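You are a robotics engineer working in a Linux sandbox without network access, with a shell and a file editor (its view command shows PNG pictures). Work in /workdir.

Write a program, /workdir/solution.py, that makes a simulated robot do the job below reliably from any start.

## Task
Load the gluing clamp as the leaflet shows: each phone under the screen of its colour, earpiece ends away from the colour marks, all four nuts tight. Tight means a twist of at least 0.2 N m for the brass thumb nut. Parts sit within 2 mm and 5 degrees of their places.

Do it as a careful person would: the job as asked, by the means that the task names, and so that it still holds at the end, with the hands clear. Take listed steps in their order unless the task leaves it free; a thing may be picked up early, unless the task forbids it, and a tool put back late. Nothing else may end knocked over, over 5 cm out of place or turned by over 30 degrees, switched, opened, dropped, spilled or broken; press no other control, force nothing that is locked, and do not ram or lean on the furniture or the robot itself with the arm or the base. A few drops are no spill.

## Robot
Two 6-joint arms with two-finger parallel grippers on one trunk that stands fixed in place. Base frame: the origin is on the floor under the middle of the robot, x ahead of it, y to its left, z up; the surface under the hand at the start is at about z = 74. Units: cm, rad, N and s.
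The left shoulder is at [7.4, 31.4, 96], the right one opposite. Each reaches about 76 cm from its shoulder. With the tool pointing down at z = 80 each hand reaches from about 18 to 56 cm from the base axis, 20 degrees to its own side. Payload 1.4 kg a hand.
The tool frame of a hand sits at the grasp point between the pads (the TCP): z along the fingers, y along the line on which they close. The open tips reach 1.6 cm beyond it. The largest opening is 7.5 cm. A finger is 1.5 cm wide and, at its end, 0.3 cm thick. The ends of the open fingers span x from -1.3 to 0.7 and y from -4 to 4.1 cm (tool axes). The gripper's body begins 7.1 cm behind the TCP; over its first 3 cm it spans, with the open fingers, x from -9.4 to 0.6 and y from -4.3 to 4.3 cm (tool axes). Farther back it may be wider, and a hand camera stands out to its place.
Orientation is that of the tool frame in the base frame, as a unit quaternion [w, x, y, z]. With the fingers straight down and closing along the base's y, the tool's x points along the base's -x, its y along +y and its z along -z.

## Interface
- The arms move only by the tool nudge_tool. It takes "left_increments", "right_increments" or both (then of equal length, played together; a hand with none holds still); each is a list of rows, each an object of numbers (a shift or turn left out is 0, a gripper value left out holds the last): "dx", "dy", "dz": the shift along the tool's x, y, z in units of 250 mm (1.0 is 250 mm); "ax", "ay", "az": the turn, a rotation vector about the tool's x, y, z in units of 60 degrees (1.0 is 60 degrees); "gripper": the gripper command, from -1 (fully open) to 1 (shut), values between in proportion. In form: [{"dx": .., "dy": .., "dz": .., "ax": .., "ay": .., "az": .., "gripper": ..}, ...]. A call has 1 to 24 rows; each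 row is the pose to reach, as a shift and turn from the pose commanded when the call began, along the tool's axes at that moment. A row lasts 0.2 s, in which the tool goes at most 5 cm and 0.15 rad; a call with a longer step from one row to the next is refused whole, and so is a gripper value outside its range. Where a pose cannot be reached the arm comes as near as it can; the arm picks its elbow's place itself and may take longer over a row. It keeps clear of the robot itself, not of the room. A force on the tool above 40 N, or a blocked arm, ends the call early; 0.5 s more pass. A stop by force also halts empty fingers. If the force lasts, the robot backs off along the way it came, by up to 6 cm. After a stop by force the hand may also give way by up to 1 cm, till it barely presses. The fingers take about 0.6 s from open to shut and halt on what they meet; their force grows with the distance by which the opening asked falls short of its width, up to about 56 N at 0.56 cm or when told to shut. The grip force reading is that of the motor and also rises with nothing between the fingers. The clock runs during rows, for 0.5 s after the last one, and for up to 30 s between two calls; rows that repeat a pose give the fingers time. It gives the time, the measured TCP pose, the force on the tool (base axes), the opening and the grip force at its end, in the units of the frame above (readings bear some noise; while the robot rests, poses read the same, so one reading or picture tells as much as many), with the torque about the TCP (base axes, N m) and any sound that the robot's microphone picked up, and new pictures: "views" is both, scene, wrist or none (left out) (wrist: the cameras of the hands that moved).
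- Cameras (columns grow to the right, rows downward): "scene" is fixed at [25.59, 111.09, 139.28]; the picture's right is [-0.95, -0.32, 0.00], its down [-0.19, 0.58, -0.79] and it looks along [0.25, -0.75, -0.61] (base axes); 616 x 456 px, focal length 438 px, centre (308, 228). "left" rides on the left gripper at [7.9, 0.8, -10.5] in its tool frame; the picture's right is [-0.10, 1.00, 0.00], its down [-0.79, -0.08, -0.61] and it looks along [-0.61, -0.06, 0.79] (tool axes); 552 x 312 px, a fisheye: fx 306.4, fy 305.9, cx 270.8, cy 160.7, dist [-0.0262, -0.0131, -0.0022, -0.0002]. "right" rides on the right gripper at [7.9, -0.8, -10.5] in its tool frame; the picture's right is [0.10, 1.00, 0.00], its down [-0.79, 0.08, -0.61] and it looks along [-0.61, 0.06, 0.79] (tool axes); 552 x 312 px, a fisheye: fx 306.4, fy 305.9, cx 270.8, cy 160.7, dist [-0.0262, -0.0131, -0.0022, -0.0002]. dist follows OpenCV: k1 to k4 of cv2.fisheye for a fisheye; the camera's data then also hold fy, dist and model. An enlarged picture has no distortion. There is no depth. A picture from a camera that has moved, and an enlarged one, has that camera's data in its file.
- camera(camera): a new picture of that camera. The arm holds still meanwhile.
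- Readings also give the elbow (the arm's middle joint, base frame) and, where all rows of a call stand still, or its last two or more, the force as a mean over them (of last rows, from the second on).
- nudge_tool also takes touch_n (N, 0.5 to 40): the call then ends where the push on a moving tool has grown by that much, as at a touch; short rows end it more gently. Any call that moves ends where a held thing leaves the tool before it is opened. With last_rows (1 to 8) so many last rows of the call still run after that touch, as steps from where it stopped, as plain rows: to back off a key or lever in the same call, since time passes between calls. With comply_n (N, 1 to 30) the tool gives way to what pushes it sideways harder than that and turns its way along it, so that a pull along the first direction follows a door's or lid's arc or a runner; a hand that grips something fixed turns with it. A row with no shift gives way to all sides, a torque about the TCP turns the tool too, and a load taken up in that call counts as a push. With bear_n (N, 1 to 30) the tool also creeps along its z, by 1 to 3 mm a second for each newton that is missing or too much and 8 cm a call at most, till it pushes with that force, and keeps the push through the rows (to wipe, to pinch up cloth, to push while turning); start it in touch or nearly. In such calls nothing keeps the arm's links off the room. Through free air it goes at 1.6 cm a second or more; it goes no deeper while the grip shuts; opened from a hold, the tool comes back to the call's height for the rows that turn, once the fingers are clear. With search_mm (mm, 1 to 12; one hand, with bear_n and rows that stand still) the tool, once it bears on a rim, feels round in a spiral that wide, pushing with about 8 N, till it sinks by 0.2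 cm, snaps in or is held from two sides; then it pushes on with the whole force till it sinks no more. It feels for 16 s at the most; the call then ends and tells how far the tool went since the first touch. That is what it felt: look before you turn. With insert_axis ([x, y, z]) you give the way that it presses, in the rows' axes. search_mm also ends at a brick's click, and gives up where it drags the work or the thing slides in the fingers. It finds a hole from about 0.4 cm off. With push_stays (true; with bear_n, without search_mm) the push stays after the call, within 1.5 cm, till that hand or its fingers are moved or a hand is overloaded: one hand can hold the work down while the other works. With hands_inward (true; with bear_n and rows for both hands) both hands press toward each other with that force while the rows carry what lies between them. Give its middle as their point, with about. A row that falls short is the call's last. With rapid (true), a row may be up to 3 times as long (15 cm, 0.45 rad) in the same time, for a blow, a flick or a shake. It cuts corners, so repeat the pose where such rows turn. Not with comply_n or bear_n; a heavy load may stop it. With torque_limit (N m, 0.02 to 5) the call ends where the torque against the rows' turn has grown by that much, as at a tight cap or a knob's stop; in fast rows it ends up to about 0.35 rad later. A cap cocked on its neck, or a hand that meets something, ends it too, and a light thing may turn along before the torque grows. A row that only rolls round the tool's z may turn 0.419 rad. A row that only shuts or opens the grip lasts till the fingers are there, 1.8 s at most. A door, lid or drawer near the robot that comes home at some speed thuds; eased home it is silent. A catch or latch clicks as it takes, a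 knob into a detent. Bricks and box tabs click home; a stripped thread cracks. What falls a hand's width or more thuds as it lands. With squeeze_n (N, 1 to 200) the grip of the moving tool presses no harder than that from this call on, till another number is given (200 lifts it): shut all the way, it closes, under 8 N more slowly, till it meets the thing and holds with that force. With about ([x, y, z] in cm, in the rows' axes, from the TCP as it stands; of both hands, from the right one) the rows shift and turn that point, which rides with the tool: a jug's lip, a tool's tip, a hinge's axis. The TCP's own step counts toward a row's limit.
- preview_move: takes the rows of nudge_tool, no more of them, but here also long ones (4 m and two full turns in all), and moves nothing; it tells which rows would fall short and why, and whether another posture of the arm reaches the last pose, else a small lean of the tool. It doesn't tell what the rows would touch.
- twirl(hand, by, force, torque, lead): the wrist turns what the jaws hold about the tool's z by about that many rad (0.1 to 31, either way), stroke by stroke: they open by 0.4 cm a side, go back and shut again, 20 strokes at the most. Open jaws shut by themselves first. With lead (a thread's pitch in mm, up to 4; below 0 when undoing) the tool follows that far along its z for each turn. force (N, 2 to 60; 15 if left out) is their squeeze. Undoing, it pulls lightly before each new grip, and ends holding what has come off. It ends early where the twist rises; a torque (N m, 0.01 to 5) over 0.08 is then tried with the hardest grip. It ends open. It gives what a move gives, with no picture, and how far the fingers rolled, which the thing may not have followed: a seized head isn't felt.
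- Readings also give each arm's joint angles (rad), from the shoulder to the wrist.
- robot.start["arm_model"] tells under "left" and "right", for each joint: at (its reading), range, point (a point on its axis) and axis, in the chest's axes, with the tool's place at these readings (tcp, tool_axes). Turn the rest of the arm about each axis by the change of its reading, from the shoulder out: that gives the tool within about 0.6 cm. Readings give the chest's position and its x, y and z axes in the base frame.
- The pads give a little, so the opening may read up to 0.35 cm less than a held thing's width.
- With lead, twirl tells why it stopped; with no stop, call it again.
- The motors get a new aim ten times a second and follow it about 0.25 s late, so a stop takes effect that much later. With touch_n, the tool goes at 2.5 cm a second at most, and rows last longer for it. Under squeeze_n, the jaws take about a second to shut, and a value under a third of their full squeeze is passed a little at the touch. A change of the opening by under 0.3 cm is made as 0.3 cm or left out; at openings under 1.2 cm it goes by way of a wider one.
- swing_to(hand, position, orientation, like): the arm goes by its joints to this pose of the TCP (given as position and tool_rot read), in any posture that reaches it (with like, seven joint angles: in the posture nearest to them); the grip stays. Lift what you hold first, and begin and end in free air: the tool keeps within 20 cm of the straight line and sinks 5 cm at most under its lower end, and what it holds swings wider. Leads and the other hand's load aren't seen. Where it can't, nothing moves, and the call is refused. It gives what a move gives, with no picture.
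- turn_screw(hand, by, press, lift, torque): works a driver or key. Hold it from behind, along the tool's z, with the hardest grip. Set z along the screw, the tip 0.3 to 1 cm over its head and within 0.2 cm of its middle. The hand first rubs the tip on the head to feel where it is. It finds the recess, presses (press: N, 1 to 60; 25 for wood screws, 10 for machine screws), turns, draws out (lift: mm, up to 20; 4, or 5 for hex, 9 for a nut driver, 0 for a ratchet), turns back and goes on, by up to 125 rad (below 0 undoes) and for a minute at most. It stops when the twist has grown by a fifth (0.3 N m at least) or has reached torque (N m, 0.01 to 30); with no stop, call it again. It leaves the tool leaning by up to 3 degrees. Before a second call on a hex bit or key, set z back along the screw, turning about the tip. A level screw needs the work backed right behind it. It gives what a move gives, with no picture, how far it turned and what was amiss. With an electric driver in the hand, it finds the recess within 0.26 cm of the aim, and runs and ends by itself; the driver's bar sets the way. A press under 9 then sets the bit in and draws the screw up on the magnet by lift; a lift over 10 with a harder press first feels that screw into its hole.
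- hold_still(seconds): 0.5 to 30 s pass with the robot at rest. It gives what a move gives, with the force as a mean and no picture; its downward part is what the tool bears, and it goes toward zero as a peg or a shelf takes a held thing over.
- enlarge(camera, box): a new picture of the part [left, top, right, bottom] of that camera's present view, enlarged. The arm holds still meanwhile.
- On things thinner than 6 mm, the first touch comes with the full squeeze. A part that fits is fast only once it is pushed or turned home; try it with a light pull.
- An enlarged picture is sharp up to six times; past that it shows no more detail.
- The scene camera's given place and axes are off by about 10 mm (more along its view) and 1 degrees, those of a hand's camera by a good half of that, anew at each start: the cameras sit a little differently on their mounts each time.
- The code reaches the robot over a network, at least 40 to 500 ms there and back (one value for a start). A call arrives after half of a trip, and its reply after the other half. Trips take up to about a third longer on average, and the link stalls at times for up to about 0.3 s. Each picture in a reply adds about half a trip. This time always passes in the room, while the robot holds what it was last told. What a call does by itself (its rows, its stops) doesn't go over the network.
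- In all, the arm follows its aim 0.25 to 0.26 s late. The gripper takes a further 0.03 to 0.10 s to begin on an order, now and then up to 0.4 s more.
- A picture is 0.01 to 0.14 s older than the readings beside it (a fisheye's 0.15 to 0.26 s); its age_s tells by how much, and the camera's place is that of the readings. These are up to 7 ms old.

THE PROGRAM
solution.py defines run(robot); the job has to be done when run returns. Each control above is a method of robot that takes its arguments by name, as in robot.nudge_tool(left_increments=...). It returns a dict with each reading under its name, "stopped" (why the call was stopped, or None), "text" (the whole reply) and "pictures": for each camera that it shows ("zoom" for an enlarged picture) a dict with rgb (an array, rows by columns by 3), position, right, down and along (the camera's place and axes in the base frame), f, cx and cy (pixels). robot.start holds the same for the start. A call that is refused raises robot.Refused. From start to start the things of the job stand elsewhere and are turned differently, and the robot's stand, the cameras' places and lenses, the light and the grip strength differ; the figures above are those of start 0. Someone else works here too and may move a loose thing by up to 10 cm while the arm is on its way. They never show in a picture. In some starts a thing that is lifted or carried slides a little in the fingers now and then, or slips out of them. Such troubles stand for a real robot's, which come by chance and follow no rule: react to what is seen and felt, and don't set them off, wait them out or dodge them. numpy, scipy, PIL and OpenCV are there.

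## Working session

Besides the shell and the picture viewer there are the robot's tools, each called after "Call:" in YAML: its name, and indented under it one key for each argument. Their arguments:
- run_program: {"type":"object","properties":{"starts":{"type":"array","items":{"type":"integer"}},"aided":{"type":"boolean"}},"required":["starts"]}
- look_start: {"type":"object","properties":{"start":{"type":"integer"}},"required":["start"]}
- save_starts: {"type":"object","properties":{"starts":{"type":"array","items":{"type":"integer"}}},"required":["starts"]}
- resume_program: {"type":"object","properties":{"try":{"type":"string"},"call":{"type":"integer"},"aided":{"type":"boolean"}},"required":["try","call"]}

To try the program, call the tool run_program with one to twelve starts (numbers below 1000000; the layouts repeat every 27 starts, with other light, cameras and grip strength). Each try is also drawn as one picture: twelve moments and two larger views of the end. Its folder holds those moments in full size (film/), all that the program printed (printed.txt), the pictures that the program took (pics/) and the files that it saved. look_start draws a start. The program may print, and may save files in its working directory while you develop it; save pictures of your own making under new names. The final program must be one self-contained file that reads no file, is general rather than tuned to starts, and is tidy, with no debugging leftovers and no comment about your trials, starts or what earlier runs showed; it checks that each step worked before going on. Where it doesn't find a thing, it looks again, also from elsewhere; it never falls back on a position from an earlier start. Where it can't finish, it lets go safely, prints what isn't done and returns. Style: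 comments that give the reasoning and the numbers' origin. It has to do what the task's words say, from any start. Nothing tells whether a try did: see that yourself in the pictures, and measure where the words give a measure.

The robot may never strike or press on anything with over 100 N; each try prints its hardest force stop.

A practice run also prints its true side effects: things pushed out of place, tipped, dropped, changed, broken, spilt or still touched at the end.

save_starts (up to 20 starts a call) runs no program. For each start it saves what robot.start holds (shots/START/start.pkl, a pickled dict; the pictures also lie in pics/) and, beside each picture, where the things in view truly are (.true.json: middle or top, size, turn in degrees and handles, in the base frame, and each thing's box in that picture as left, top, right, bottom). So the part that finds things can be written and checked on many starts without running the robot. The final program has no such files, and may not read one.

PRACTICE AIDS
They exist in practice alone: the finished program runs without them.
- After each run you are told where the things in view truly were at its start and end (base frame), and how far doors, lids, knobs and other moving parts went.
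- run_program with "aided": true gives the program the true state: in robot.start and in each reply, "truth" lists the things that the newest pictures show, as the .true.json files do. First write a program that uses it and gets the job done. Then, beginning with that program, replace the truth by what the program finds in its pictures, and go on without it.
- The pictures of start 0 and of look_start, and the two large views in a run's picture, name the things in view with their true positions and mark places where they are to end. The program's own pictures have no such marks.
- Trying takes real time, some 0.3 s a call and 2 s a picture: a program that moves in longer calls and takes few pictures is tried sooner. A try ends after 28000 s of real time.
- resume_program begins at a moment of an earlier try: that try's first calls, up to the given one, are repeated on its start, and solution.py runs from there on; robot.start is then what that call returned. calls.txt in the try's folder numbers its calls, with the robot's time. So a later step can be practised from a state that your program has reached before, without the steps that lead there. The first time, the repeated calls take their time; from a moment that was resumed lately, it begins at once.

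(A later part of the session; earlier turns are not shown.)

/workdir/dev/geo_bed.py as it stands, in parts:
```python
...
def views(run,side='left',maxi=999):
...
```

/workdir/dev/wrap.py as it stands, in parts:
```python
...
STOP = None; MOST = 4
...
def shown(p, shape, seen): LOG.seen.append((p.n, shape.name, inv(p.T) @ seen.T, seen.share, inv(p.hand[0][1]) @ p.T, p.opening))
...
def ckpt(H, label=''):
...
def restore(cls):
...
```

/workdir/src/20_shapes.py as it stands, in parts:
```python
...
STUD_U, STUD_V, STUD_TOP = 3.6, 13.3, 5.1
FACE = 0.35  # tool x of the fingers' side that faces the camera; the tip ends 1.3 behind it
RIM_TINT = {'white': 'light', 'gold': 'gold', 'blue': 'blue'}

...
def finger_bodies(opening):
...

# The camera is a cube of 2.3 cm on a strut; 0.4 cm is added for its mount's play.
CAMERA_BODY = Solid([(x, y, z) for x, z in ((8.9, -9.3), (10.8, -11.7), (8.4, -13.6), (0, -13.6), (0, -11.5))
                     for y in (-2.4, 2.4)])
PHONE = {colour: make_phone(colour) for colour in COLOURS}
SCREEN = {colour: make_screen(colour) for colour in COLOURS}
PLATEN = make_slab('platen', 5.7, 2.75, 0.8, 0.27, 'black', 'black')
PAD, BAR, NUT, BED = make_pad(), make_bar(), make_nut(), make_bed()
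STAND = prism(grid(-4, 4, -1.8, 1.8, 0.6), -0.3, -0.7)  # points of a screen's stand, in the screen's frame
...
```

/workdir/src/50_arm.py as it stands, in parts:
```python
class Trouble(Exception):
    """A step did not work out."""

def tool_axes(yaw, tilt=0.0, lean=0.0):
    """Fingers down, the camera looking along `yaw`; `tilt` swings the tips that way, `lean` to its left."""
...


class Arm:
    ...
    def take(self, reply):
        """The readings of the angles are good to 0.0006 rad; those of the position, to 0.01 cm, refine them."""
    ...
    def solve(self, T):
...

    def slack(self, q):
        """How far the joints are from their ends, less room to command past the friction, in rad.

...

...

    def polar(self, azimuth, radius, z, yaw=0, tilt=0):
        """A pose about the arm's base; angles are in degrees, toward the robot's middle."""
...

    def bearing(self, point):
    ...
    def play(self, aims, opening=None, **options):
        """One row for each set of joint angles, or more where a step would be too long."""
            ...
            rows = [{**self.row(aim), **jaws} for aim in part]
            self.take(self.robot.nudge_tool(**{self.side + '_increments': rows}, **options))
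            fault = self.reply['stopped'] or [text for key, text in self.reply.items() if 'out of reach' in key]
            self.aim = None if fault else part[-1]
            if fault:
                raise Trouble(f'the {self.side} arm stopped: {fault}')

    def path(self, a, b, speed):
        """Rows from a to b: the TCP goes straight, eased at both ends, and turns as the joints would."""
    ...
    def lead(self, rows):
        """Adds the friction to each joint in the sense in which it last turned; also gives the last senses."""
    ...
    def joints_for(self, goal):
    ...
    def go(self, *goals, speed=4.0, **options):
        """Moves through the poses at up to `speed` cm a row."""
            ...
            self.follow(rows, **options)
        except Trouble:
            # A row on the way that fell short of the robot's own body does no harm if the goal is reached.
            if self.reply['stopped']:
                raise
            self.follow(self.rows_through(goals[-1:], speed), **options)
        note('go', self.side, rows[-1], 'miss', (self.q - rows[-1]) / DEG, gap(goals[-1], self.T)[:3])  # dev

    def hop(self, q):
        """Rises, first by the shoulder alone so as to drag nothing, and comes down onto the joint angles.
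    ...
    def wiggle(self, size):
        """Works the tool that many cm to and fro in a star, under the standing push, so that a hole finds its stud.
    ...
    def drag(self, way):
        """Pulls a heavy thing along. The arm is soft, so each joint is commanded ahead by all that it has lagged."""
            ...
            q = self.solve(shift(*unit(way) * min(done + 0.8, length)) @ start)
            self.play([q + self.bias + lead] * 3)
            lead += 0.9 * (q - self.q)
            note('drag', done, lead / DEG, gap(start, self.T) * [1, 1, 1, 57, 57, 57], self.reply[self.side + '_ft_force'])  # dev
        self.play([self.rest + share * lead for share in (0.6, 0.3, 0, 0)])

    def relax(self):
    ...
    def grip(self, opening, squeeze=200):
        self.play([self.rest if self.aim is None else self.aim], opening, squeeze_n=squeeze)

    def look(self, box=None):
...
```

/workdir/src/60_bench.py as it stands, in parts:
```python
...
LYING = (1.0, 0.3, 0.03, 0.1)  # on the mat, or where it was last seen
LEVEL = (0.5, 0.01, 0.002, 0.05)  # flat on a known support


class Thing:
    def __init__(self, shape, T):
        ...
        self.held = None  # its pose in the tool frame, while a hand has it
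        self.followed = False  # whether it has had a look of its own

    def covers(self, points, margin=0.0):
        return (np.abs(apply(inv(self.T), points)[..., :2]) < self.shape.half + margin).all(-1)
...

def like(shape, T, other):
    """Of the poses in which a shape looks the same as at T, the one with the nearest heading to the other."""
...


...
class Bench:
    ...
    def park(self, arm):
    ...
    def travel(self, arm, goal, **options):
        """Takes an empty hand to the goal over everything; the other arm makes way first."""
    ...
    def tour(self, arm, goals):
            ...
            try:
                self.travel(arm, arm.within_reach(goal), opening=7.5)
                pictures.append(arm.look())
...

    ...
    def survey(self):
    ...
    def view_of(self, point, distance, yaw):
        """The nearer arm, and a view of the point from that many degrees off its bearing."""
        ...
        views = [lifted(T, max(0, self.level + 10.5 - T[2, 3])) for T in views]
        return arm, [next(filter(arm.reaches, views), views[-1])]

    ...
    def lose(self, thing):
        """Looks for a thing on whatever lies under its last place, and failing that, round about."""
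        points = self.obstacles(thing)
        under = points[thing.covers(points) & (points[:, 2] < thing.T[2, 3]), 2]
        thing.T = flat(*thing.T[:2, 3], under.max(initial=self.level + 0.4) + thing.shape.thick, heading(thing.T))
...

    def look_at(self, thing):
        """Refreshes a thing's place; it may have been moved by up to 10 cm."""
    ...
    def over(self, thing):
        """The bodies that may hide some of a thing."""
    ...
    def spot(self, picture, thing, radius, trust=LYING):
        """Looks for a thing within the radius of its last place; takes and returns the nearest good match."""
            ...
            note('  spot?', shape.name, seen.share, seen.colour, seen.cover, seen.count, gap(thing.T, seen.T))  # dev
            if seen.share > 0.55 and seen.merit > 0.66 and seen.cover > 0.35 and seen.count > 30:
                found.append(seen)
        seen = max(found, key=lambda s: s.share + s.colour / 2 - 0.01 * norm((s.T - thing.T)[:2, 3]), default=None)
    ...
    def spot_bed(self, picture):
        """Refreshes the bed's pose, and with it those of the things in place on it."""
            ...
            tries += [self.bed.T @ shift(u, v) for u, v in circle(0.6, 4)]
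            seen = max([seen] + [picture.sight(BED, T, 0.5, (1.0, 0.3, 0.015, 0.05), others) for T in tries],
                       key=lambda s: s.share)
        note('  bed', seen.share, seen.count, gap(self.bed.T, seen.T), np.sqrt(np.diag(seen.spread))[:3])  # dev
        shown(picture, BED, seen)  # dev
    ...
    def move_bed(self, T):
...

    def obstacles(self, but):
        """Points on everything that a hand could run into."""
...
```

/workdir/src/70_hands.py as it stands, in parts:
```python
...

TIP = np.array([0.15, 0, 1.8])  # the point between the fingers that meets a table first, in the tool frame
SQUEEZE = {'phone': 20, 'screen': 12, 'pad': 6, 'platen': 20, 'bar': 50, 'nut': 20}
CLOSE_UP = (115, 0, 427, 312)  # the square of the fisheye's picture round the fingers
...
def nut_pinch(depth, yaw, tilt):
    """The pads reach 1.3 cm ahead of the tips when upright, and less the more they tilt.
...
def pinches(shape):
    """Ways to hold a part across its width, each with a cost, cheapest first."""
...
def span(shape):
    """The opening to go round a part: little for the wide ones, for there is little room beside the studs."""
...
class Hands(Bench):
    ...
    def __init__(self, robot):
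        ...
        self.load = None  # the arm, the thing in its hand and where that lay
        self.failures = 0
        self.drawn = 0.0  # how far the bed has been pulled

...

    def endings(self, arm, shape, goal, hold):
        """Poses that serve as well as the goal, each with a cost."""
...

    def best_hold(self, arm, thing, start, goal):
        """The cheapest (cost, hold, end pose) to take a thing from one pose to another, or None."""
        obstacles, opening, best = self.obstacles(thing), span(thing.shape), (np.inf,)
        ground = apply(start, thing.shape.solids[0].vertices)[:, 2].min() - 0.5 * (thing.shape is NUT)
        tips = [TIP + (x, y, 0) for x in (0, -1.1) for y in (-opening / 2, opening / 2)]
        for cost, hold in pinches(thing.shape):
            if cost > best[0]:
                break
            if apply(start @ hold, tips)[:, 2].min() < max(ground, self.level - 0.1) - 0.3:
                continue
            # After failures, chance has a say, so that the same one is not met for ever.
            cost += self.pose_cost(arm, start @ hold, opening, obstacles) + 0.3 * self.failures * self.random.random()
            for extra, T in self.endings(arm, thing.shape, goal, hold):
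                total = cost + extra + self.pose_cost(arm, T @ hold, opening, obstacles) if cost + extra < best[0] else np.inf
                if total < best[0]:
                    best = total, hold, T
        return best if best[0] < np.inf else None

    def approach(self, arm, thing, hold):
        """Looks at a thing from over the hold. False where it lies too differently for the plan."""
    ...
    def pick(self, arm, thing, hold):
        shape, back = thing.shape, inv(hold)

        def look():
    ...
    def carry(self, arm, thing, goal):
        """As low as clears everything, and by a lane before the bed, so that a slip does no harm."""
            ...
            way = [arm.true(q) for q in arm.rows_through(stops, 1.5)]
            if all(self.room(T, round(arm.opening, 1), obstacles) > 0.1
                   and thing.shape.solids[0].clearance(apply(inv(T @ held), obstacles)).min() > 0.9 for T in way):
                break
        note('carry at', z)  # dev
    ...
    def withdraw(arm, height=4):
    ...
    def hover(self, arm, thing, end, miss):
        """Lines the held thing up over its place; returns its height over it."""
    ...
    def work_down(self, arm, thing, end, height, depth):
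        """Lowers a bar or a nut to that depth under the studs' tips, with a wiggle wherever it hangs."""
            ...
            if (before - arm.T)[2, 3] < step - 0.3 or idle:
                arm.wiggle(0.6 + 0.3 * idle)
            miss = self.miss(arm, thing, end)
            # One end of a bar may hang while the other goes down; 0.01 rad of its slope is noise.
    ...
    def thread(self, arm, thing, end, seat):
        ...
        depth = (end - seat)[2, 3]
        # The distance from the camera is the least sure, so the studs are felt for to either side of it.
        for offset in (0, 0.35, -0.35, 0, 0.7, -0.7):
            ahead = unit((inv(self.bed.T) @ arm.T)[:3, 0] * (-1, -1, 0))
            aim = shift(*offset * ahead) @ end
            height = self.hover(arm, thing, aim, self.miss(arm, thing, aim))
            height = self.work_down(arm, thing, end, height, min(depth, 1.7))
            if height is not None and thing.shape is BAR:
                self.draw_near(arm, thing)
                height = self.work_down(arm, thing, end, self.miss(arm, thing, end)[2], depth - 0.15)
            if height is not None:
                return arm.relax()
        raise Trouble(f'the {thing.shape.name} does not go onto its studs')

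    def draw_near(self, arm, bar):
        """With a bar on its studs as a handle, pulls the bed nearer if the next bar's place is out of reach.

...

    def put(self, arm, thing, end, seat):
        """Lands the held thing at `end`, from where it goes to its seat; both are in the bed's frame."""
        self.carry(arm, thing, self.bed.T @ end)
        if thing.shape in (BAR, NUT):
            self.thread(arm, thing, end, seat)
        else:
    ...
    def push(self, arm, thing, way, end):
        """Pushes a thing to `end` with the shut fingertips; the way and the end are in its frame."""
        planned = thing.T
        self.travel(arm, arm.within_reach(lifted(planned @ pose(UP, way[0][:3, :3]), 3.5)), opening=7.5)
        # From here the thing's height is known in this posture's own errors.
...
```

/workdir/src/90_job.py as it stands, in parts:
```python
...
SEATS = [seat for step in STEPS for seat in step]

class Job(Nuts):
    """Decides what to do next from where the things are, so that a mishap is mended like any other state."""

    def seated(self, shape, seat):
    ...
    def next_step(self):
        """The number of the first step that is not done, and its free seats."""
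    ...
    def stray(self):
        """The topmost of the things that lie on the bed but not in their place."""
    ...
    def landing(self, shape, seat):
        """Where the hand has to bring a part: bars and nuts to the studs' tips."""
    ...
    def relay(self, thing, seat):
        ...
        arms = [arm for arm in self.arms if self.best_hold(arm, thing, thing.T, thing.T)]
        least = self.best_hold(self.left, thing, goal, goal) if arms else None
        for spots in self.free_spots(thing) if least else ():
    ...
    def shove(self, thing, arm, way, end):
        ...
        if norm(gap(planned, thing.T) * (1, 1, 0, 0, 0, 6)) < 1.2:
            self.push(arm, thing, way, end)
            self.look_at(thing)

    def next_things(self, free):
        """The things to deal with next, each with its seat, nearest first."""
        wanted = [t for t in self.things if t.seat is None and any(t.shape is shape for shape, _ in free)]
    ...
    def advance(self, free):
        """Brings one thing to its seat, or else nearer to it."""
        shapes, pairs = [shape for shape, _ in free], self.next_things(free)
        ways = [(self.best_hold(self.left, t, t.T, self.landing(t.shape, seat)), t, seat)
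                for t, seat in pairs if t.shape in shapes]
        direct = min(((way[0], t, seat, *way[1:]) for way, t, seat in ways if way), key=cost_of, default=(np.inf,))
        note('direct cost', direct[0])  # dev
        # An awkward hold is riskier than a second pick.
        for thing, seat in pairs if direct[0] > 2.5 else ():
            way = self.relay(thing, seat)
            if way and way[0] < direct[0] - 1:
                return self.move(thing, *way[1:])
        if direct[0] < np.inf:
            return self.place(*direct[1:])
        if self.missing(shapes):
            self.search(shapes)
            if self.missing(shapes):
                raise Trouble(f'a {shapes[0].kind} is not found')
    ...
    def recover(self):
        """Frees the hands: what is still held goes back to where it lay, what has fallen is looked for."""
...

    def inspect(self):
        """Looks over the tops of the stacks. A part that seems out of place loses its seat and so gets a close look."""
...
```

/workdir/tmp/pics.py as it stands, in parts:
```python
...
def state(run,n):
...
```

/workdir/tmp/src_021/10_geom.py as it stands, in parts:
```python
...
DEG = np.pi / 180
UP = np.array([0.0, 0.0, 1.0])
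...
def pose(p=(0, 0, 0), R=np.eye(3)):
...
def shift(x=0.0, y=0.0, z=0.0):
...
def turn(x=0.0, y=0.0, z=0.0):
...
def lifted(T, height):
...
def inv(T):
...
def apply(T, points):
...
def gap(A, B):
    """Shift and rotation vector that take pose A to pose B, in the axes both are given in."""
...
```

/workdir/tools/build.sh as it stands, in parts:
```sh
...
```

```bash
cd /workdir && cp -r src src_bak_024 && python3 - <<'E'
import sys; sys.path.insert(0,'tools'); from ed import *
# ---- shapes
sub(20,"RIM_TINT = {","TIP = np.array([0.15, 0, 1.8])  # the point between the fingers that meets a table first, in the tool frame\nRIM_TINT = {")
sub(20,"# The camera is a cube","""def fingertips(opening):
    return [TIP + (x, side * (opening / 2 + 0.1), 0) for x in (0, -1.1) for side in (-1, 1)]


# The camera is a cube""")
sub(70,"TIP = np.array([0.15, 0, 1.8])  # the point between the fingers that meets a table first, in the tool frame\n","")
# ---- arm
cut(50,"    def slack(self, q):","    def polar(",'''    def slack(self, q, bend=0.3):
        """How far the joints are from their ends, less room to command past the friction, in rad.

        The elbow keeps a bend; 0.3 rad of it costs only 0.6 cm of reach.
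        """
        straight = -np.angle(self.chain.links[1] / self.chain.links[0])
        return min((q - self.chain.low).min() - 0.04, (self.chain.high - q).min() - 0.04, q[2] - straight - bend)

    def headroom(self, T, opening=7.5):
        """How far the hand is from where the robot's own body stops it or blocks its view.

        As preview_move shows, five balls on the hand keep off the trunk's beam and the arm's column.
        """
        read = self.chain.forward(self.solve(T))
        balls = np.array([(8.2, 0, -11.7, 3.6)] + [(x, side * (opening / 2 + y), z, radius) for side in (-1, 1)
                                                   for x, y, z, radius in ((-7.5, 0.45, -5.4, 3.8), (-1, 0.95, -3.2, 3.3))])
        centres, tip = apply(read, balls[:, :3]), apply(read, TIP)
        beam = norm(np.maximum(np.abs(centres) - (14.8, 42, 83.9), 0))
        column = norm((centres - self.chain.base)[:, :2]) - 7
        # Where the line of sight to the fingertips passes the beam's top.
        x, y, _ = tip + (centres[0] - tip) * ramp(85, tip[2], max(centres[0, 2], tip[2] + 0.1))
        return min((np.minimum(beam, column) - balls[:, 3]).min() - 0.6, max(x - 18.5, abs(y) - 46))

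    def reaches(self, T, bend=0.3):
        return self.slack(self.solve(T), bend) > 0 and self.headroom(T) > 0

    def within_reach(self, T, bend=0.3):
        """The pose, shifted toward the arm's base or away from it as far as it has to be."""
        inward = unit((self.chain.base - T[:3, 3]) * (1, 1, 0))
        shifted = (shift(*d * inward) @ T for d in sorted(np.arange(-10, 30, 0.5), key=abs))
        return next((near for near in shifted if self.reaches(near, bend)), T)

''')
sub(50,"""            self.take(self.robot.nudge_tool(**{self.side + '_increments': rows}, **options))
""","""            try:
                self.take(self.robot.nudge_tool(**{self.side + '_increments': rows}, **options))
            except self.robot.Refused as refusal:
                self.aim = None
                raise Trouble(f'the {self.side} arm refused a move: {refusal}')
""")
sub(50,"""            self.aim = None if fault else part[-1]
            if fault:
                raise Trouble(f'the {self.side} arm stopped: {fault}')
""","""            self.aim = None if fault else part[-1]
            if fault:
                raise (Trouble if self.reply['stopped'] else Short)(f'the {self.side} arm stopped: {fault}')
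""")
sub(50,'''def tool_axes(''','''class Short(Trouble):
    """The arm did not quite get to a row's pose."""


def tool_axes(''')
sub(50,"""        except Trouble:
            # A row on the way that fell short of the robot's own body does no harm if the goal is reached.
            if self.reply['stopped']:
                raise
""","""        except Short:
            # A row on the way that fell short of the robot's own body does no harm if the goal is reached.
""")
sub(50,"""        self.play([self.rest if self.aim is None else self.aim], opening, squeeze_n=squeeze)
""","""        # An arm that is held back by what it grips counts as falling short.
        with suppress(Short):
            self.play([self.rest if self.aim is None else self.aim], opening, squeeze_n=squeeze)
""")
sub(50,"""            self.play([q + self.bias + lead] * 3)
""","""            with suppress(Short):
                self.play([q + self.bias + lead] * 3)
""")
sub(50,"""        self.play([self.rest + share * lead for share in (0.6, 0.3, 0, 0)])
""","""        with suppress(Short):
            self.play([self.rest + share * lead for share in (0.6, 0.3, 0, 0)])
""")
# ---- bench
sub(60,"""LEVEL = (0.5, 0.01, 0.002, 0.05)  # flat on a known support
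""","""LEVEL = (0.5, 0.01, 0.002, 0.05)  # flat on a known support
VIEW_BEND = 0.45  # with less of a bend at the elbow, the readings of the hand's pitch are off by degrees
""")
sub(60,"""        self.followed = False  # whether it has had a look of its own
""","""        self.followed = False  # whether it has had a look of its own
        self.turned = 0.0  # how far it has been screwed on, in rad
""")
sub(60,'''def like(shape''','''class Obstacles:
    """What a hand could run into: things, and points on them and on whatever else stands about."""

    def __init__(self, things, others, level):
        self.things, self.level = things, level
        self.points = np.vstack([apply(t.T, t.shape.skin) for t in things] + others)

    def room(self, T, opening):
        """The least distance of the hand from them, but for those that the fingertips may stand on."""
        near, tips = self.points[norm(self.points[:, :2] - T[:2, 3]) < 20], apply(T, fingertips(opening))
        points, above = apply(inv(T), near), near[:, 2] > apply(T, TIP)[2] + 0.3
        fingers = min(body.clearance(points[above]).min(initial=9) for body in finger_bodies(opening))
        # A fingertip is thin enough to pass between the points of a face.
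        if fingers < 0.75 and any((t.covers(tips, -0.15) & (apply(inv(t.T), tips)[:, 2] < -0.45)).any()
                                  for t in self.things):
            return -1
        return min(fingers, CAMERA_BODY.clearance(points).min(initial=9),
                   apply(T, CAMERA_BODY.vertices)[:, 2].min() - self.level - 0.4)


def like(shape''')
sub(60,"self.travel(arm, arm.within_reach(goal), opening=7.5)","self.travel(arm, arm.within_reach(goal, VIEW_BEND), opening=7.5)")
sub(60,"return arm, [next(filter(arm.reaches, views), views[-1])]","return arm, [next((T for T in views if arm.reaches(T, VIEW_BEND)), views[-1])]")
sub(60,"        points = self.obstacles(thing)\n","        points = self.obstacles(thing).points\n")
sub(60,"""            if seen.share > 0.55 and seen.merit > 0.66 and seen.cover > 0.35 and seen.count > 30:
""","""            # Glare may take a face's colour, but leaves its edges.
            if (seen.share > 0.55 and seen.merit > 0.66 or seen.share > 0.8 and seen.colour > 0.1) \\
                    and seen.cover > 0.35 and seen.count > 30:
""")
sub(60,"""            seen = max([seen] + [picture.sight(BED, T, 0.5, (1.0, 0.3, 0.015, 0.05), others) for T in tries],
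                       key=lambda s: s.share)
""","""            # The hand's pitch is the least sure of the readings.
            tries += [picture.T @ turn(x=by) @ inv(picture.T) @ self.bed.T for by in (-0.09, -0.045, 0.045, 0.09)]
            seen = max([seen] + [picture.sight(BED, T, 0.5, (1.0, 0.5, 0.02, 0.05), others) for T in tries],
                       key=lambda s: s.share - 0.5 * slope(inv(self.bed.T) @ s.T))
""")
cut(60,"    def obstacles(self, but):",None,'''    def obstacles(self, but=None):
        others = [apply(T, STAND) for T in self.stands]
        # The robot itself, with the room that preview_move asks for: the trunk's front edge and the arms' columns.
        others.append(np.c_[np.full(84, 14.5), np.arange(-42, 42), np.full(84, 83.0)])
        others += [arm.chain.base + prism(circle(7), z, z + 2) for arm in self.arms for z in range(84, 104, 4)]
        return Obstacles([t for t in self.things + [self.bed] if t is not but], others, self.level)
''')
# ---- hands
cut(70,"        self.failures = 0\n","    def endings(",'''        self.attempt, self.failed = None, []  # the tool's pose in the step at hand, and in those that went wrong

    def pose_cost(self, arm, T, opening, obstacles):
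        """How awkward a tool pose is; infinite where it is out of reach or runs into something."""
        slack = arm.slack(arm.solve(lifted(T, 1)))
        room = min(obstacles.room(T, opening), arm.headroom(T, opening)) if slack > 0 else -1
        if room < -0.15:
            return np.inf
        # Poses like those that failed are shunned, so that the same failure is not met for ever.
        shunned = sum(np.exp(-norm(gap(T, other) / np.repeat((1.5, 0.25), 3)) ** 2) for other in self.failed)
        return 3 * ramp(room, 0.7, -0.15) ** 2 + 1.5 * ramp(slack, 0.3, 0) ** 2 + 2 * shunned

''')
cut(70,"    def best_hold(","    def approach(",'''    def best_hold(self, arm, thing, start, goal):
        """The cheapest (cost, hold, end pose) to take a thing from a pose, or from anywhere, to another; or None."""
        shape, obstacles, best = thing.shape, self.obstacles(thing), (np.inf,)
        for cost, hold in pinches(shape):
            if cost > best[0]:
                break
            if start is not None:
                ground = max(apply(start, shape.solids[0].vertices)[:, 2].min() - 0.5 * (shape is NUT), self.level - 0.1)
                if apply(start @ hold, fingertips(span(shape)))[:, 2].min() < ground - 0.3:
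                    continue
                cost += self.pose_cost(arm, start @ hold, span(shape), obstacles)
            for extra, T in self.endings(arm, shape, goal, hold):
                if cost + extra < best[0]:
                    total = cost + extra + self.pose_cost(arm, T @ hold, span(shape), obstacles)
                    best = min(best, (total, hold, T), key=cost_of)
        return best if best[0] < np.inf else None

''')
sub(70,"        shape, back = thing.shape, inv(hold)\n","        shape, back, self.attempt = thing.shape, inv(hold), thing.T @ hold\n")
sub(70,"""            if all(self.room(T, round(arm.opening, 1), obstacles) > 0.1
                   and thing.shape.solids[0].clearance(apply(inv(T @ held), obstacles)).min() > 0.9 for T in way):
""","""            if all(thing.shape.solids[0].clearance(apply(inv(T @ held), obstacles.points)).min() > 0.9
                   and obstacles.room(T, round(arm.opening, 1)) > 0.1 for T in way):
""")
sub(70,"                arm.wiggle(0.6 + 0.3 * idle)\n","                arm.wiggle(0.9 + 0.7 * idle if thing.shape is BAR else 0.6 + 0.3 * idle)\n")
cut(70,"        # The distance from the camera is the least sure","    def put(",'''        # The distance from the camera is the least sure, so the studs are felt for to either side of it.
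        # A bar's far hole looks 0.2 cm nearer than it is.
        steps = np.array([0, 1, -1, 0, 2, -2, 1, -1])
        for offset in 0.25 * steps - 0.2 if thing.shape is BAR else 0.35 * steps[:6]:
            ahead = unit((inv(self.bed.T) @ arm.T)[:3, 0] * (-1, -1, 0))
            aim = shift(*offset * ahead) @ end
            height = self.hover(arm, thing, aim, self.miss(arm, thing, aim))
            height = self.work_down(arm, thing, end, height, min(depth, 1.7))
            if height is not None and thing.shape is BAR:
                height = self.work_down(arm, thing, end, height, depth - 0.15)
            if height is not None:
                return arm.relax()
        raise Trouble(f'the {thing.shape.name} does not go onto its studs')

''')
sub(70,"""        self.carry(arm, thing, self.bed.T @ end)
        if thing.shape in""","""        self.carry(arm, thing, self.bed.T @ end)
        self.attempt = self.bed.T @ end @ inv(thing.held)
        if thing.shape in""")
sub(70,"        planned = thing.T\n        self.travel(arm, arm.within_reach(lifted(planned @ pose(UP","        planned, self.attempt = thing.T, thing.T @ way[0]\n        self.travel(arm, arm.within_reach(lifted(planned @ pose(UP")
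E
cat > src/80_nuts.py <<'E'


# ---------------------------------------------------------------- the studs and the nuts

NUT_DOWN = PHONE['gold'].thick + SCREEN['gold'].thick + PAD.thick + PLATEN.thick + BAR.thick + NUT.thick
RUN_DOWN = 29  # rad; at a pitch of 0.125 cm, 0.58 of the 0.75 cm from a stud's first thread to the bar
TIGHT = 0.35  # N m: the 0.2 asked, and room for the error of a twist reckoned from the motors
AJAR = 3.9  # the opening between strokes


class Clamp(Hands):
    """Works the nuts. The far ones are out of reach of an upright hand, so a tilted one swings round the stud."""

    def __init__(self, robot):
        super().__init__(robot)
        self.home = None  # where the bed stood before it was pulled

    def stroke(self, nut, widest):
        """The hand's tilt, and its headings over the widest clockwise stroke that it can make round the nut."""
        arm, obstacles, ways = self.left, self.obstacles(nut), []
        centre = shift(*apply(self.bed.T, (*nut.seat[:2, 3], NUT_DOWN)))
        yaws = arm.bearing(centre[:3, 3]) + np.arange(12, -13, -1) * 0.125
        for tilt in STEEP_TILTS:
            costs = np.array([self.pose_cost(arm, centre @ nut_pinch(1.15, yaw, tilt), AJAR, obstacles)
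                              for yaw in yaws])
            for i, j in ((i, j) for i in range(25) for j in range(i + 4, min(i + int(widest / 0.125), 24) + 2)):
                cost = costs[i:j].max() + (tilt / 0.45) ** 2 + abs(i + j - 25) / 50 - 4 * np.log(j - i - 1)
                ways.append((cost, tilt, yaws[i:j]))
        cost, tilt, yaws = min(ways, key=cost_of)
        if cost == np.inf:
            raise Trouble('the hand finds no room to turn a nut')
        note('STROKE', nut.seat[:3, 3], cost, tilt / DEG, (yaws[[0, -1]] - arm.bearing(centre[:3, 3])) / DEG)  # dev
        return tilt, yaws

    @staticmethod
    def grasp(nut, tilt, yaw, lower=0.0):
        """The tips reach past the rim, which is 0.9 cm thick, and stay 0.25 over the bar."""
        return shift(*nut.T[:3, 3]) @ nut_pinch(1.15 + lower, yaw, tilt)

    def spot_nut(self, nut):
        if not (self.spot(self.left.look(CLOSE_UP), nut, 1.5) or self.spot(self.left.look(), nut, 3)):
            # One that has a turn or two of thread cannot have come off.
            if nut.turned < 10:
                self.withdraw(self.left)
                self.lose(nut)
            raise Trouble('a nut is not made out on its stud')

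    def straddle(self, nut, tilt, yaw):
        """Lowers the open fingers round a nut."""
        arm, self.attempt = self.left, self.grasp(nut, tilt, yaw)
        self.travel(arm, arm.within_reach(lifted(self.attempt, 3)), opening=AJAR)
        self.spot_nut(nut)
        arm.go(self.grasp(nut, tilt, yaw), speed=1.0)

    def seize(self, nut, tilt, yaw):
        """Shuts the fingers once a picture shows the nut's rim between the pads."""
        arm = self.left
        for _ in range(4):
            self.spot_nut(nut)
            miss = gap(self.grasp(nut, tilt, yaw), arm.T)
            note('  seize', miss[:3])  # dev
            if norm(miss[:2]) < 0.45 and abs(miss[2]) < 0.3:
                arm.grip(0)
                if self.holds(arm, NUT):
                    return
                arm.grip(AJAR)
            arm.hop(arm.joints_for(self.grasp(nut, tilt, yaw)))
        raise Trouble('the fingers miss a nut')

    def swing(self, nut, tilt, yaws, lower=0.0):
        """Swings the hand round a nut; returns the twist against a clockwise turn, the joints' friction included."""
        arm = self.left
        aims, _ = arm.lead([arm.solve(self.grasp(nut, tilt, yaw, lower)) for yaw in yaws])
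        with suppress(Short):
            arm.play(aims + aims[-1:] * 2)
        return arm.reply['left_moment'][2]

    def run_down(self, nut):
        """Screws a nut on to just over the bar: one end pressed alone would lever the other up elevenfold."""
        arm, (tilt, yaws) = self.left, self.stroke(nut, 3.0)
        self.straddle(nut, tilt, yaws[0])
        while True:
            self.seize(nut, tilt, yaws[0])
            # Aimed a little low, the hand sets the threads into each other and follows them.
            twist = self.swing(nut, tilt, yaws[1:], 0.1)
            nut.turned += yaws[0] - yaws[-1]
            note('RUN', nut.turned, twist, nut.T[2, 3] - self.bed.T[2, 3], gap(self.grasp(nut, tilt, yaws[-1]), arm.T)[:3], arm.opening)  # dev
            arm.grip(AJAR)
            if nut.turned > RUN_DOWN - 1 or twist > 0.25:
                return self.withdraw(arm, 3)
            self.swing(nut, tilt, yaws[-2::-1])

    def draw_up(self, nut):
        """Makes one stroke in short steps, up to the twist of a tight nut. Tells whether it was tight all along."""
        arm, (tilt, yaws) = self.left, self.stroke(nut, 2.5)
        self.straddle(nut, tilt, yaws[0])
        # A step with open fingers shows what the joints' own friction adds to the reading.
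        friction, yaw, twist = self.swing(nut, tilt, yaws[1:2]), yaws[1], TIGHT / 2
        self.seize(nut, tilt, yaw)
        log = []  # dev
        while yaw > yaws[-1] and twist < TIGHT:
            # Once the bar bears, the twist grows by up to 1.5 N m a rad.
            yaw = max(yaws[-1], yaw - (0.25 if twist < 0.1 else 0.1))
            twist = self.swing(nut, tilt, [yaw], 0.05) - np.clip(friction, 0.03, 0.15)
            log.append('%.0f:%.2f' % ((yaws[1] - yaw) / DEG, twist))  # dev
        nut.turned += yaws[1] - yaw
        note('DRAW', nut.seat[:2, 3], nut.turned, friction, *log, gap(self.grasp(nut, tilt, yaw), arm.T)[:3], arm.opening)  # dev
        arm.grip(AJAR)
        self.withdraw(arm, 3)
        return twist >= TIGHT and yaws[1] - yaw < 0.55

    def tighten(self):
        """Draws the nuts up in turn, crosswise. Each eases the others, so in the end all must hold in one round."""
        nuts = [t for t in self.things if t.shape is NUT]
        nuts.sort(key=lambda t: (t.seat[0, 3] * t.seat[1, 3] > 0, t.seat[0, 3]), reverse=True)
        for nut in nuts:
            if nut.turned < RUN_DOWN - 1:
                self.run_down(nut)
                ckpt(self, 'run down')  # dev
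        due = nuts
        for _ in range(25):
            loose = [nut for nut in due if not self.draw_up(nut)]
            if not loose and due is nuts:
                return
            due = loose or nuts
        raise Trouble('the nuts do not get tight')

    def pull(self, stud, length):
        """Pinches a stud's tip, given in the bed's frame, and pulls it toward the colour marks."""
        arm, obstacles, way = self.left, self.obstacles(), -length * unit(self.home[:3, 0] * (1, 1, 0))

        def at(hold):
            return shift(*apply(self.bed.T, stud)) @ hold
        holds = [(tilt, nut_pinch(1.25, arm.bearing(apply(self.bed.T, stud)) + aside, tilt))
                 for tilt in STEEP_TILTS for aside in (0, -0.35, 0.35)]
        cost, hold = min((((tilt / 0.6) ** 2 + self.pose_cost(arm, at(hold), AJAR, obstacles), hold)
                          for tilt, hold in holds), key=cost_of)
        if cost == np.inf:
            raise Trouble('the hand finds no room to pull the bed')
        self.attempt = at(hold)
        self.travel(arm, arm.within_reach(lifted(at(hold), 3)), opening=AJAR)
        for _ in range(2):
            if not (self.spot_bed(arm.look(CLOSE_UP)) or self.spot_bed(arm.look())):
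                raise Trouble('the bed is not made out')
            arm.hop(arm.joints_for(at(hold)))
        arm.grip(0)
        note('PULL', stud, length, 180 - slope(hold) / DEG, gap(at(hold), arm.T)[:3], arm.opening)  # dev
        if arm.opening < 0.25:
            raise Trouble('the fingers missed a stud')
        arm.drag(way)
        # The bed turns about the stud at its other end, more or less.
        other = shift(stud[0], -stud[1])
        self.move_bed(self.bed.T @ other @ turn(z=length / (2 * stud[1])) @ inv(other))
        arm.grip(AJAR)
        self.withdraw(arm, 3)

    def draw_bed(self):
        """Walks the bed 3.8 cm nearer, of the 5 allowed, and turns it by 8 degrees toward the arm.

        Pulled at one end, it slides under half the force.
        """
        studs = np.array([(-STUD_U, side * STUD_V, STUD_TOP) for side in (1, -1)])
        for _ in range(7):
            # It is always measured from the same place, so that the arm's errors drop out.
            view = self.view_of(apply(self.bed.T if self.home is None else self.home, (-4, 0, 2)), 24, 0)
            if not any(map(self.spot_bed, self.tour(*view))):
                raise Trouble('the bed is not made out')
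            self.home = self.bed.T if self.home is None else self.home
            lags = (5.7, 1.9) + (apply(inv(self.home) @ self.bed.T, studs) - studs)[:, 0]
            note('LAGS', lags, gap(self.home, self.bed.T) * [1, 1, 1, 57, 57, 57])  # dev
            if lags.mean() < 0.45:
                return
            self.pull(studs[lags.argmax()], min(lags.max() + 0.5, 2 * lags.mean(), 4))
E
python3 - <<'E'
import sys; sys.path.insert(0,'/workdir/tools'); from ed import *
sub(90,'''class Job(Nuts):
    """Decides what to do next from where the things are, so that a mishap is mended like any other state."""
''','''class Job(Clamp):
    """Decides what to do next from where the things are, so that a mishap is mended like any other state."""

    drawn = False  # whether the bed has been pulled nearer
''')
sub(90,"        points = self.obstacles(thing)\n","        points = self.obstacles(thing).points\n")
sub(90,"least = self.best_hold(self.left, thing, goal, goal) if arms else None","least = self.best_hold(self.left, thing, None, goal) if arms else None")
sub(90,"""            self.push(arm, thing, way, end)
            self.look_at(thing)
""","""            self.push(arm, thing, way, end)
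            self.look_at(thing)
            if norm((thing.T - planned)[:2, 3]) < 0.25 * norm(end[:2, 3]):
                raise Trouble(f'the {thing.shape.name} does not slide')
""")
cut(90,"        shapes, pairs = [shape for shape, _ in free], self.next_things(free)","        note('direct cost'",'''        shapes, pairs = [shape for shape, _ in free], self.next_things(free)
        if shapes == [BAR] and not self.drawn and not self.stray():
            # The last bar's place may be so far off that the hand would have to roll it by over 8 degrees.
            way = self.best_hold(self.left, Thing(BAR, None), None, self.landing(*free[0]))
            note('far bar', way and way[0], way and slope(way[2]) / DEG)  # dev
            if not way or slope(way[2]) > 8.5 * DEG:
                self.draw_bed()
                self.drawn = True
                return
        ways = [(self.best_hold(self.left, t, t.T, self.landing(t.shape, seat)), t, seat)
                for t, seat in pairs if t.shape in shapes]
        # The bar that lies nearer to the bed goes first, to leave room for such a pull.
        direct = min(((way[0] + 2 * rank * (t.shape is BAR), t, seat, *way[1:])
                      for rank, (way, t, seat) in enumerate(ways) if way), key=cost_of, default=(np.inf,))
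''')
cut(90,"    def inspect(self):",None,'''    def out_of_place(self, things, yaw):
        """Those of the things that a view of the bed from that many degrees aside does not show in their seats."""
        known, off = self.bed.T, []
        for picture in self.tour(*self.view_of(apply(known, (-1, 0, 2)), 22, yaw)):
            for thing in things if self.spot_bed(picture) else ():
                seen = picture.sight(thing.shape, thing.T, 0.3, LEVEL, self.over(thing))
                miss = gap(thing.T, seen.T)
                note('INSPECT', thing.shape.name, seen.share, seen.colour, seen.cover, seen.count, miss * [1, 1, 1, 57, 57, 57])  # dev
                shown(picture, thing.shape, seen)  # dev
                if seen.cover > 0.35 and (seen.share < 0.4 or norm(miss[:2]) > 0.25 or abs(miss[5]) > 0.05):
                    off.append(thing)
        # The bed's pose from the postures in which it is loaded serves better than one from here.
        if norm((self.bed.T - known)[:3, 3]) < 3:
            self.move_bed(known)
        return off

    def inspect(self):
        """Looks over the tops of the stacks. What two views show out of place loses its seat, and gets a close look."""
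        off = [thing for thing in self.things if thing.seat is not None and thing.shape not in (BAR, NUT)
               and not any(t.covers(thing.T[:3, 3], 1) and (t.T - thing.T)[2, 3] > 0.1 for t in self.things)]
        for yaw in (0, 25):
            off = off and self.out_of_place(off, yaw)
        for thing in self.things:
            # Bars and nuts have to come off before anything under them.
            if thing in off or off and thing.shape in (BAR, NUT):
                thing.seat = None

    def work(self):
        """Goes on till every part is in its seat and the nuts are tight."""
        furthest, doubt, failures = 0, False, 0
        for _ in range(140):
            number, free = self.next_step()
            ckpt(self, number)  # dev
            if number == STOP: return  # dev
            if number > furthest:
                furthest, doubt, failures, self.failed = number, True, 0, []
            try:
                self.attempt = None
                if doubt and not self.stray() and not any(thing.turned for thing in self.things):
                    doubt = False
                    self.inspect()
                elif free:
                    self.advance(free)
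                else:
                    return self.tighten()
            except Trouble as trouble:
                failures, doubt = failures + 1, True
                note('TROUBLE', trouble)  # dev
                if failures > MOST: raise  # dev
                if failures > 15:
                    raise
                print('Trying again:', trouble)
                self.failed += [self.attempt] * (self.attempt is not None)
                self.recover()
        raise Trouble('the work does not get on')

    def leave(self):
        """Lets go of everything and takes the hands away."""
        with suppress(Trouble):
            self.recover()
        for arm in self.arms:
            with suppress(Trouble):
                self.park(arm)


def run(robot):
    job = Job(robot)
    try:
        job.survey()
        job.work()
        print('The clamp is loaded and all four nuts are tight.')
    except Trouble as trouble:
        left = [shape.name for shape, seat in SEATS if not job.seated(shape, seat)]
        print(f'Not done: {trouble}. Not in place: {", ".join(left) or "nothing"}; the nuts are not all tight.')
    job.leave()
''')
E
cat > dev/x7.py <<'E'
def experiment(robot):
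    J = restore(Job); arm = J.left
    arm.take(robot.start); arm.aim = None
    J.failed = []; J.attempt = None; J.home = None
    for t in J.things + [J.bed]: t.turned = RUN_DOWN * (t.shape is NUT)
    J.withdraw(arm)
    J.tighten()
    note('=== over')
    global TIGHT
    TIGHT = 2
    nut = [t for t in J.things if t.shape is NUT][0]
    for _ in range(2): J.draw_up(nut)
    J.leave()
E
CK=runs/022_start7/ck_1278.pkl tools/build.sh dev/x7.py
```

```text
2266 solution.py
```

Call:
resume_program:
  try: "022_start7"
  call: 1387

```text
start 7: the program ran to its end; ended at 3442 s after 456 calls; force stops 0; side effects: none; picture: runs/026_start7/film.png
truly, at the start (base frame, cm): gluing clamp bed middle [51.7, 20.0, 77.6], turned -90.0 degrees; open white phone middle [37.1, 50.0, 74.8], turned -90.0 degrees; white replacement screen middle [37.1, -1.0, 75.4], turned -90.0 degrees; orange foam pad middle [55.4, 61.7, 74.8], turned 54.0 degrees; black platen middle [53.3, -1.0, 74.8], turned -90.0 degrees; open gold phone middle [37.1, 41.0, 74.8], turned -90.0 degrees; gold replacement screen middle [37.1, -19.0, 75.4], turned -90.0 degrees; orange foam pad middle [53.3, 50.0, 74.8], turned -90.0 degrees; black platen middle [48.1, -12.0, 74.8], turned 149.0 degrees; open blue phone middle [36.8, 64.0, 74.8], turned 135.0 degrees; blue replacement screen middle [37.1, -10.0, 75.4], turned -90.0 degrees; orange foam pad middle [53.3, 41.0, 74.8], turned -90.0 degrees; black platen middle [57.2, -25.7, 74.7], turned 99.0 degrees; red clamp bar middle [39.5, 20.0, 74.9], turned -90.0 degrees; red clamp bar middle [34.9, 20.0, 74.9], turned -90.0 degrees; brass thumb nut middle [30.0, 33.6, 75.1], turned -163.0 degrees
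truly, at the end (base frame, cm): gluing clamp bed middle [51.7, 20.1, 77.6], turned -90.0 degrees; open white phone middle [51.7, 28.4, 76.2], turned -90.0 degrees; white replacement screen middle [51.7, 28.4, 76.6], turned -90.0 degrees; orange foam pad middle [51.7, 11.7, 77.1], turned 90.0 degrees; black platen middle [51.7, 28.3, 77.9], turned -90.0 degrees; open gold phone middle [51.7, 20.1, 76.2], turned -90.0 degrees; gold replacement screen middle [51.7, 20.1, 76.6], turned -90.0 degrees; orange foam pad middle [51.7, 20.1, 77.1], turned -90.0 degrees; black platen middle [51.6, 20.0, 77.9], turned 90.0 degrees; open blue phone middle [51.6, 11.6, 76.2], turned -90.0 degrees; blue replacement screen middle [51.6, 11.6, 76.6], turned -90.0 degrees; orange foam pad middle [51.8, 28.3, 77.1], turned -90.0 degrees; black platen middle [51.6, 11.6, 77.9], turned 90.0 degrees; red clamp bar middle [48.0, 20.1, 78.8], turned -90.0 degrees; red clamp bar middle [55.2, 20.0, 78.8], turned -90.0 degrees; brass thumb nut middle [55.2, 6.7, 80.0], turned -97.0 degrees
```

```bash
cd /workdir; grep -E "DRAW|RUN|seize|===|END|Error|Trouble| hop" runs/026_start7/notes.txt | cut -c1-300
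```

```text
[7 2735]   seize [0.10 0.26 0.06]
[16 2748] DRAW [ 3.63 13.14] 30.40 0.06 6:0.03 20:0.04 34:0.04 49:0.08 63:0.25 69:0.26 74:0.31 80:0.39 [ 0.37 -0.15  0.09] 2.31
[23 2761]   seize [0.03 0.10 0.08]
[45 2791] DRAW [ -3.68 -13.25] 31.38 0.03 6:0.07 20:0.11 26:0.15 32:0.15 37:0.20 43:0.15 49:0.13 54:0.12 60:0.10 66:0.17 72:0.13 77:0.21 83:0.21 89:0.20 95:0.15 100:0.14 106:0.12 112:0.15 117:0.08 132:0.26 136:0.16 [ 0.10 -0.11  0.10] 2.31
[53 2808]   seize [0.05 0.00 0.45]
[54 2811] hop [-0.00  0.21 -0.44  0.43 -0.20 -0.10] [-0.05 -0.03 -0.01] [ 0.05 -0.32 -0.11 -0.28 -0.15  0.04] [0.36 1.48 0.98 0.80 0.77 0.95]
[55 2811]   seize [-0.02 -0.05  0.12]
[67 2828] DRAW [  3.59 -13.29] 30.88 0.06 6:0.03 20:0.05 34:0.08 49:0.08 63:0.11 69:0.11 74:0.06 89:0.11 95:0.15 100:0.09 107:0.10 [ 0.09 -0.17 -0.00] 2.28
[75 2846]   seize [-0.05  0.19  0.22]
[78 2850] DRAW [-3.51 13.21] 29.35 0.00 6:-0.01 20:0.79 [0.27 0.16 0.23] 2.31
[85 2861]   seize [0.08 0.07 0.08]
[87 2864] DRAW [ 3.63 13.14] 30.50 -0.01 6:0.65 [0.07 0.06 0.09] 2.44
[94 2876]   seize [-0.18  0.02 -0.13]
[119 2910] DRAW [ -3.68 -13.25] 33.75 -0.02 6:0.12 11:0.17 17:0.18 23:0.14 29:0.21 34:0.26 40:0.32 46:0.26 52:0.15 57:0.13 63:0.15 69:0.22 74:0.29 80:0.30 86:0.28 92:0.24 97:0.16 103:0.10 109:0.17 115:0.23 120:0.30 126:0.33 132:0.23 136:0.29 [ 0.16  0.13 -0.05] 2.31
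[127 2926]   seize [ 0.02 -0.37  0.38]
[128 2930] hop [ 0.06  0.09  0.41 -0.40 -0.17  0.04] [-0.10 -0.07 -0.27] [-0.03 -0.32 -0.47 -0.13 -0.07 -0.04] [0.36 1.48 0.80 0.70 0.75 0.93]
[129 2930]   seize [-0.14 -0.06 -0.17]
[145 2952] DRAW [  3.59 -13.29] 32.75 0.09 6:0.06 20:0.10 26:0.05 40:0.12 46:0.13 52:0.11 57:0.14 63:-0.13 77:0.11 83:0.13 89:0.20 95:0.16 100:0.19 106:0.19 107:0.14 [-0.05  0.06 -0.28] 2.31
[153 2968]   seize [0.01 0.02 0.23]
[178 3002] DRAW [ -3.68 -13.25] 36.12 0.01 6:0.26 11:0.26 17:0.20 23:0.13 29:0.16 34:0.17 40:0.14 46:0.14 52:0.15 57:0.13 63:0.18 69:0.17 74:0.17 80:0.15 86:0.16 92:0.16 97:0.12 103:0.11 109:0.18 115:0.16 120:0.13 126:0.19 132:0.17 136:0.14 [ 0.08 -0.15  0.22] 2.31
[186 3019]   seize [-0.04 -0.27  0.55]
[187 3022] hop [-0.01 -0.21  0.32 -0.12  0.06 -0.07] [-0.03  0.06  0.04] [-0.02 -0.21 -0.58  0.12 -0.10  0.07] [0.36 1.51 0.73 0.68 0.76 0.94]
[188 3022]   seize [-0.04  0.07  0.21]
[195 3032] DRAW [  3.59 -13.29] 33.50 0.04 6:0.09 20:0.24 26:0.31 32:0.34 37:0.33 43:0.35 [ 0.05 -0.10  0.30] 2.28
[203 3045]   seize [ 0.00  0.15 -0.14]
[228 3079] DRAW [ -3.68 -13.25] 38.50 -0.03 6:0.18 11:0.17 17:0.14 23:0.18 29:0.15 34:0.18 40:0.22 46:0.17 52:0.16 57:0.23 63:0.21 69:0.20 74:0.23 80:0.20 86:0.23 92:0.18 97:0.17 103:0.20 109:0.22 115:0.23 120:0.18 126:0.24 132:0.26 136:0.22 [ 0.17 -0.02 -0.07] 2.31
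[236 3096]   seize [ 0.01 -0.22  0.30]
[237 3100] hop [ 0.05  0.49 -0.63  0.45 -0.01  0.30] [-0.02 -0.07 -0.16] [-0.05 -0.46  0.01 -0.26 -0.10 -0.05] [0.36 1.45 0.86 0.75 0.75 0.99]
[238 3100]   seize [ 0.03 -0.06 -0.03]
[241 3104] DRAW [  3.59 -13.29] 33.70 0.06 6:0.34 11:0.39 [ 0.11 -0.04  0.08] 2.34
[249 3116]   seize [0.03 0.11 0.11]
[274 3150] DRAW [ -3.68 -13.25] 40.88 0.00 6:0.19 11:0.24 17:0.26 23:0.22 29:0.22 34:0.22 40:0.21 46:0.22 52:0.22 57:0.23 63:0.24 69:0.24 74:0.27 80:0.26 86:0.23 92:0.27 97:0.23 103:0.26 109:0.23 115:0.23 120:0.29 126:0.28 132:0.22 136:0.23 [ 0.09 -0.10  0.11] 2.31
[282 3166]   seize [-0.02  0.15  0.35]
[283 3170] hop [ 0.08 -0.53  0.76 -0.46 -0.07  0.05] [-0.09 -0.05  0.10] [-0.09 -0.19 -0.55  0.23 -0.09 -0.04] [0.37 1.52 0.81 0.70 0.75 1.01]
[284 3170]   seize [-0.05 -0.10  0.09]
[309 3205] DRAW [ -3.68 -13.25] 43.25 0.05 6:0.21 11:0.25 17:0.24 23:0.24 29:0.24 34:0.26 40:0.23 46:0.27 52:0.28 57:0.28 63:0.27 69:0.29 74:0.27 80:0.26 86:0.25 92:0.28 97:0.29 103:0.33 109:0.28 115:0.28 120:0.27 126:0.26 132:0.32 136:0.34 [ 0.14 -0.12  0.17] 2.31
[317 3221]   seize [-0.08  0.21  0.20]
[328 3236] DRAW [ -3.68 -13.25] 44.25 0.05 6:0.25 11:0.28 17:0.30 23:0.31 29:0.31 34:0.31 40:0.31 46:0.34 52:0.32 57:0.37 [ 0.03 -0.20  0.16] 2.31
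[335 3248]   seize [-0.10  0.20  0.13]
[340 3255] DRAW [ -3.68 -13.25] 44.80 0.08 6:0.01 20:0.33 26:0.34 32:0.39 [ 0.09 -0.16  0.09] 2.31
[347 3266]   seize [-0.03  0.13  0.11]
[349 3269] DRAW [ -3.68 -13.25] 44.90 0.02 6:0.45 [-0.04 -0.21  0.12] 2.48
[357 3282]   seize [-0.06  0.22  0.00]
[359 3286] DRAW [ 3.63 13.14] 30.60 0.03 6:0.69 [ 0.16  0.19 -0.09] 2.44
[366 3297]   seize [0.29 0.03 0.05]
[368 3300] DRAW [ -3.68 -13.25] 45.00 0.06 6:0.48 [0.24 0.02 0.03] 2.44
[376 3313]   seize [-0.11 -0.13  0.43]
[377 3317] hop [-0.03  0.12  0.32 -0.34 -0.15 -0.23] [-0.05  0.03 -0.26] [-0.10 -0.31 -0.31  0.13 -0.02  0.05] [0.36 1.49 0.79 0.65 0.73 0.97]
[378 3317]   seize [-0.03  0.01 -0.11]
[381 3322] DRAW [  3.59 -13.29] 33.90 0.05 6:0.21 11:0.39 [ 0.08 -0.07 -0.02] 2.31
[389 3336]   seize [-0.06  0.17  0.01]
[392 3341] DRAW [-3.51 13.21] 29.70 0.04 6:-0.01 20:0.73 [0.30 0.29 0.03] 2.31
[394 3344] === over
[399 3352]   seize [0.14 0.19 0.16]
[420 3382] DRAW [ 3.63 13.14] 32.98 0.05 6:0.69 11:0.52 17:0.35 23:0.12 29:-0.05 43:0.78 49:0.80 54:0.63 60:0.52 66:0.30 72:0.11 77:-0.17 92:0.89 97:0.76 103:0.60 109:0.43 115:0.28 120:0.09 135:0.62 136:0.75 [ 0.17 -0.01  0.11] 2.31
[428 3398]   seize [-0.33  0.20  0.13]
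[450 3428] DRAW [ 3.63 13.14] 35.35 0.00 6:0.76 11:0.79 17:0.61 23:0.46 29:0.26 34:0.02 49:0.72 54:0.88 60:0.72 66:0.57 72:0.37 77:0.20 83:0.02 97:0.80 103:0.84 109:0.66 115:0.51 120:0.33 126:0.11 132:-0.09 136:0.16 [ 0.27 -0.19  0.21] 2.31
[456 3442] END real 1481 cpu 24
```

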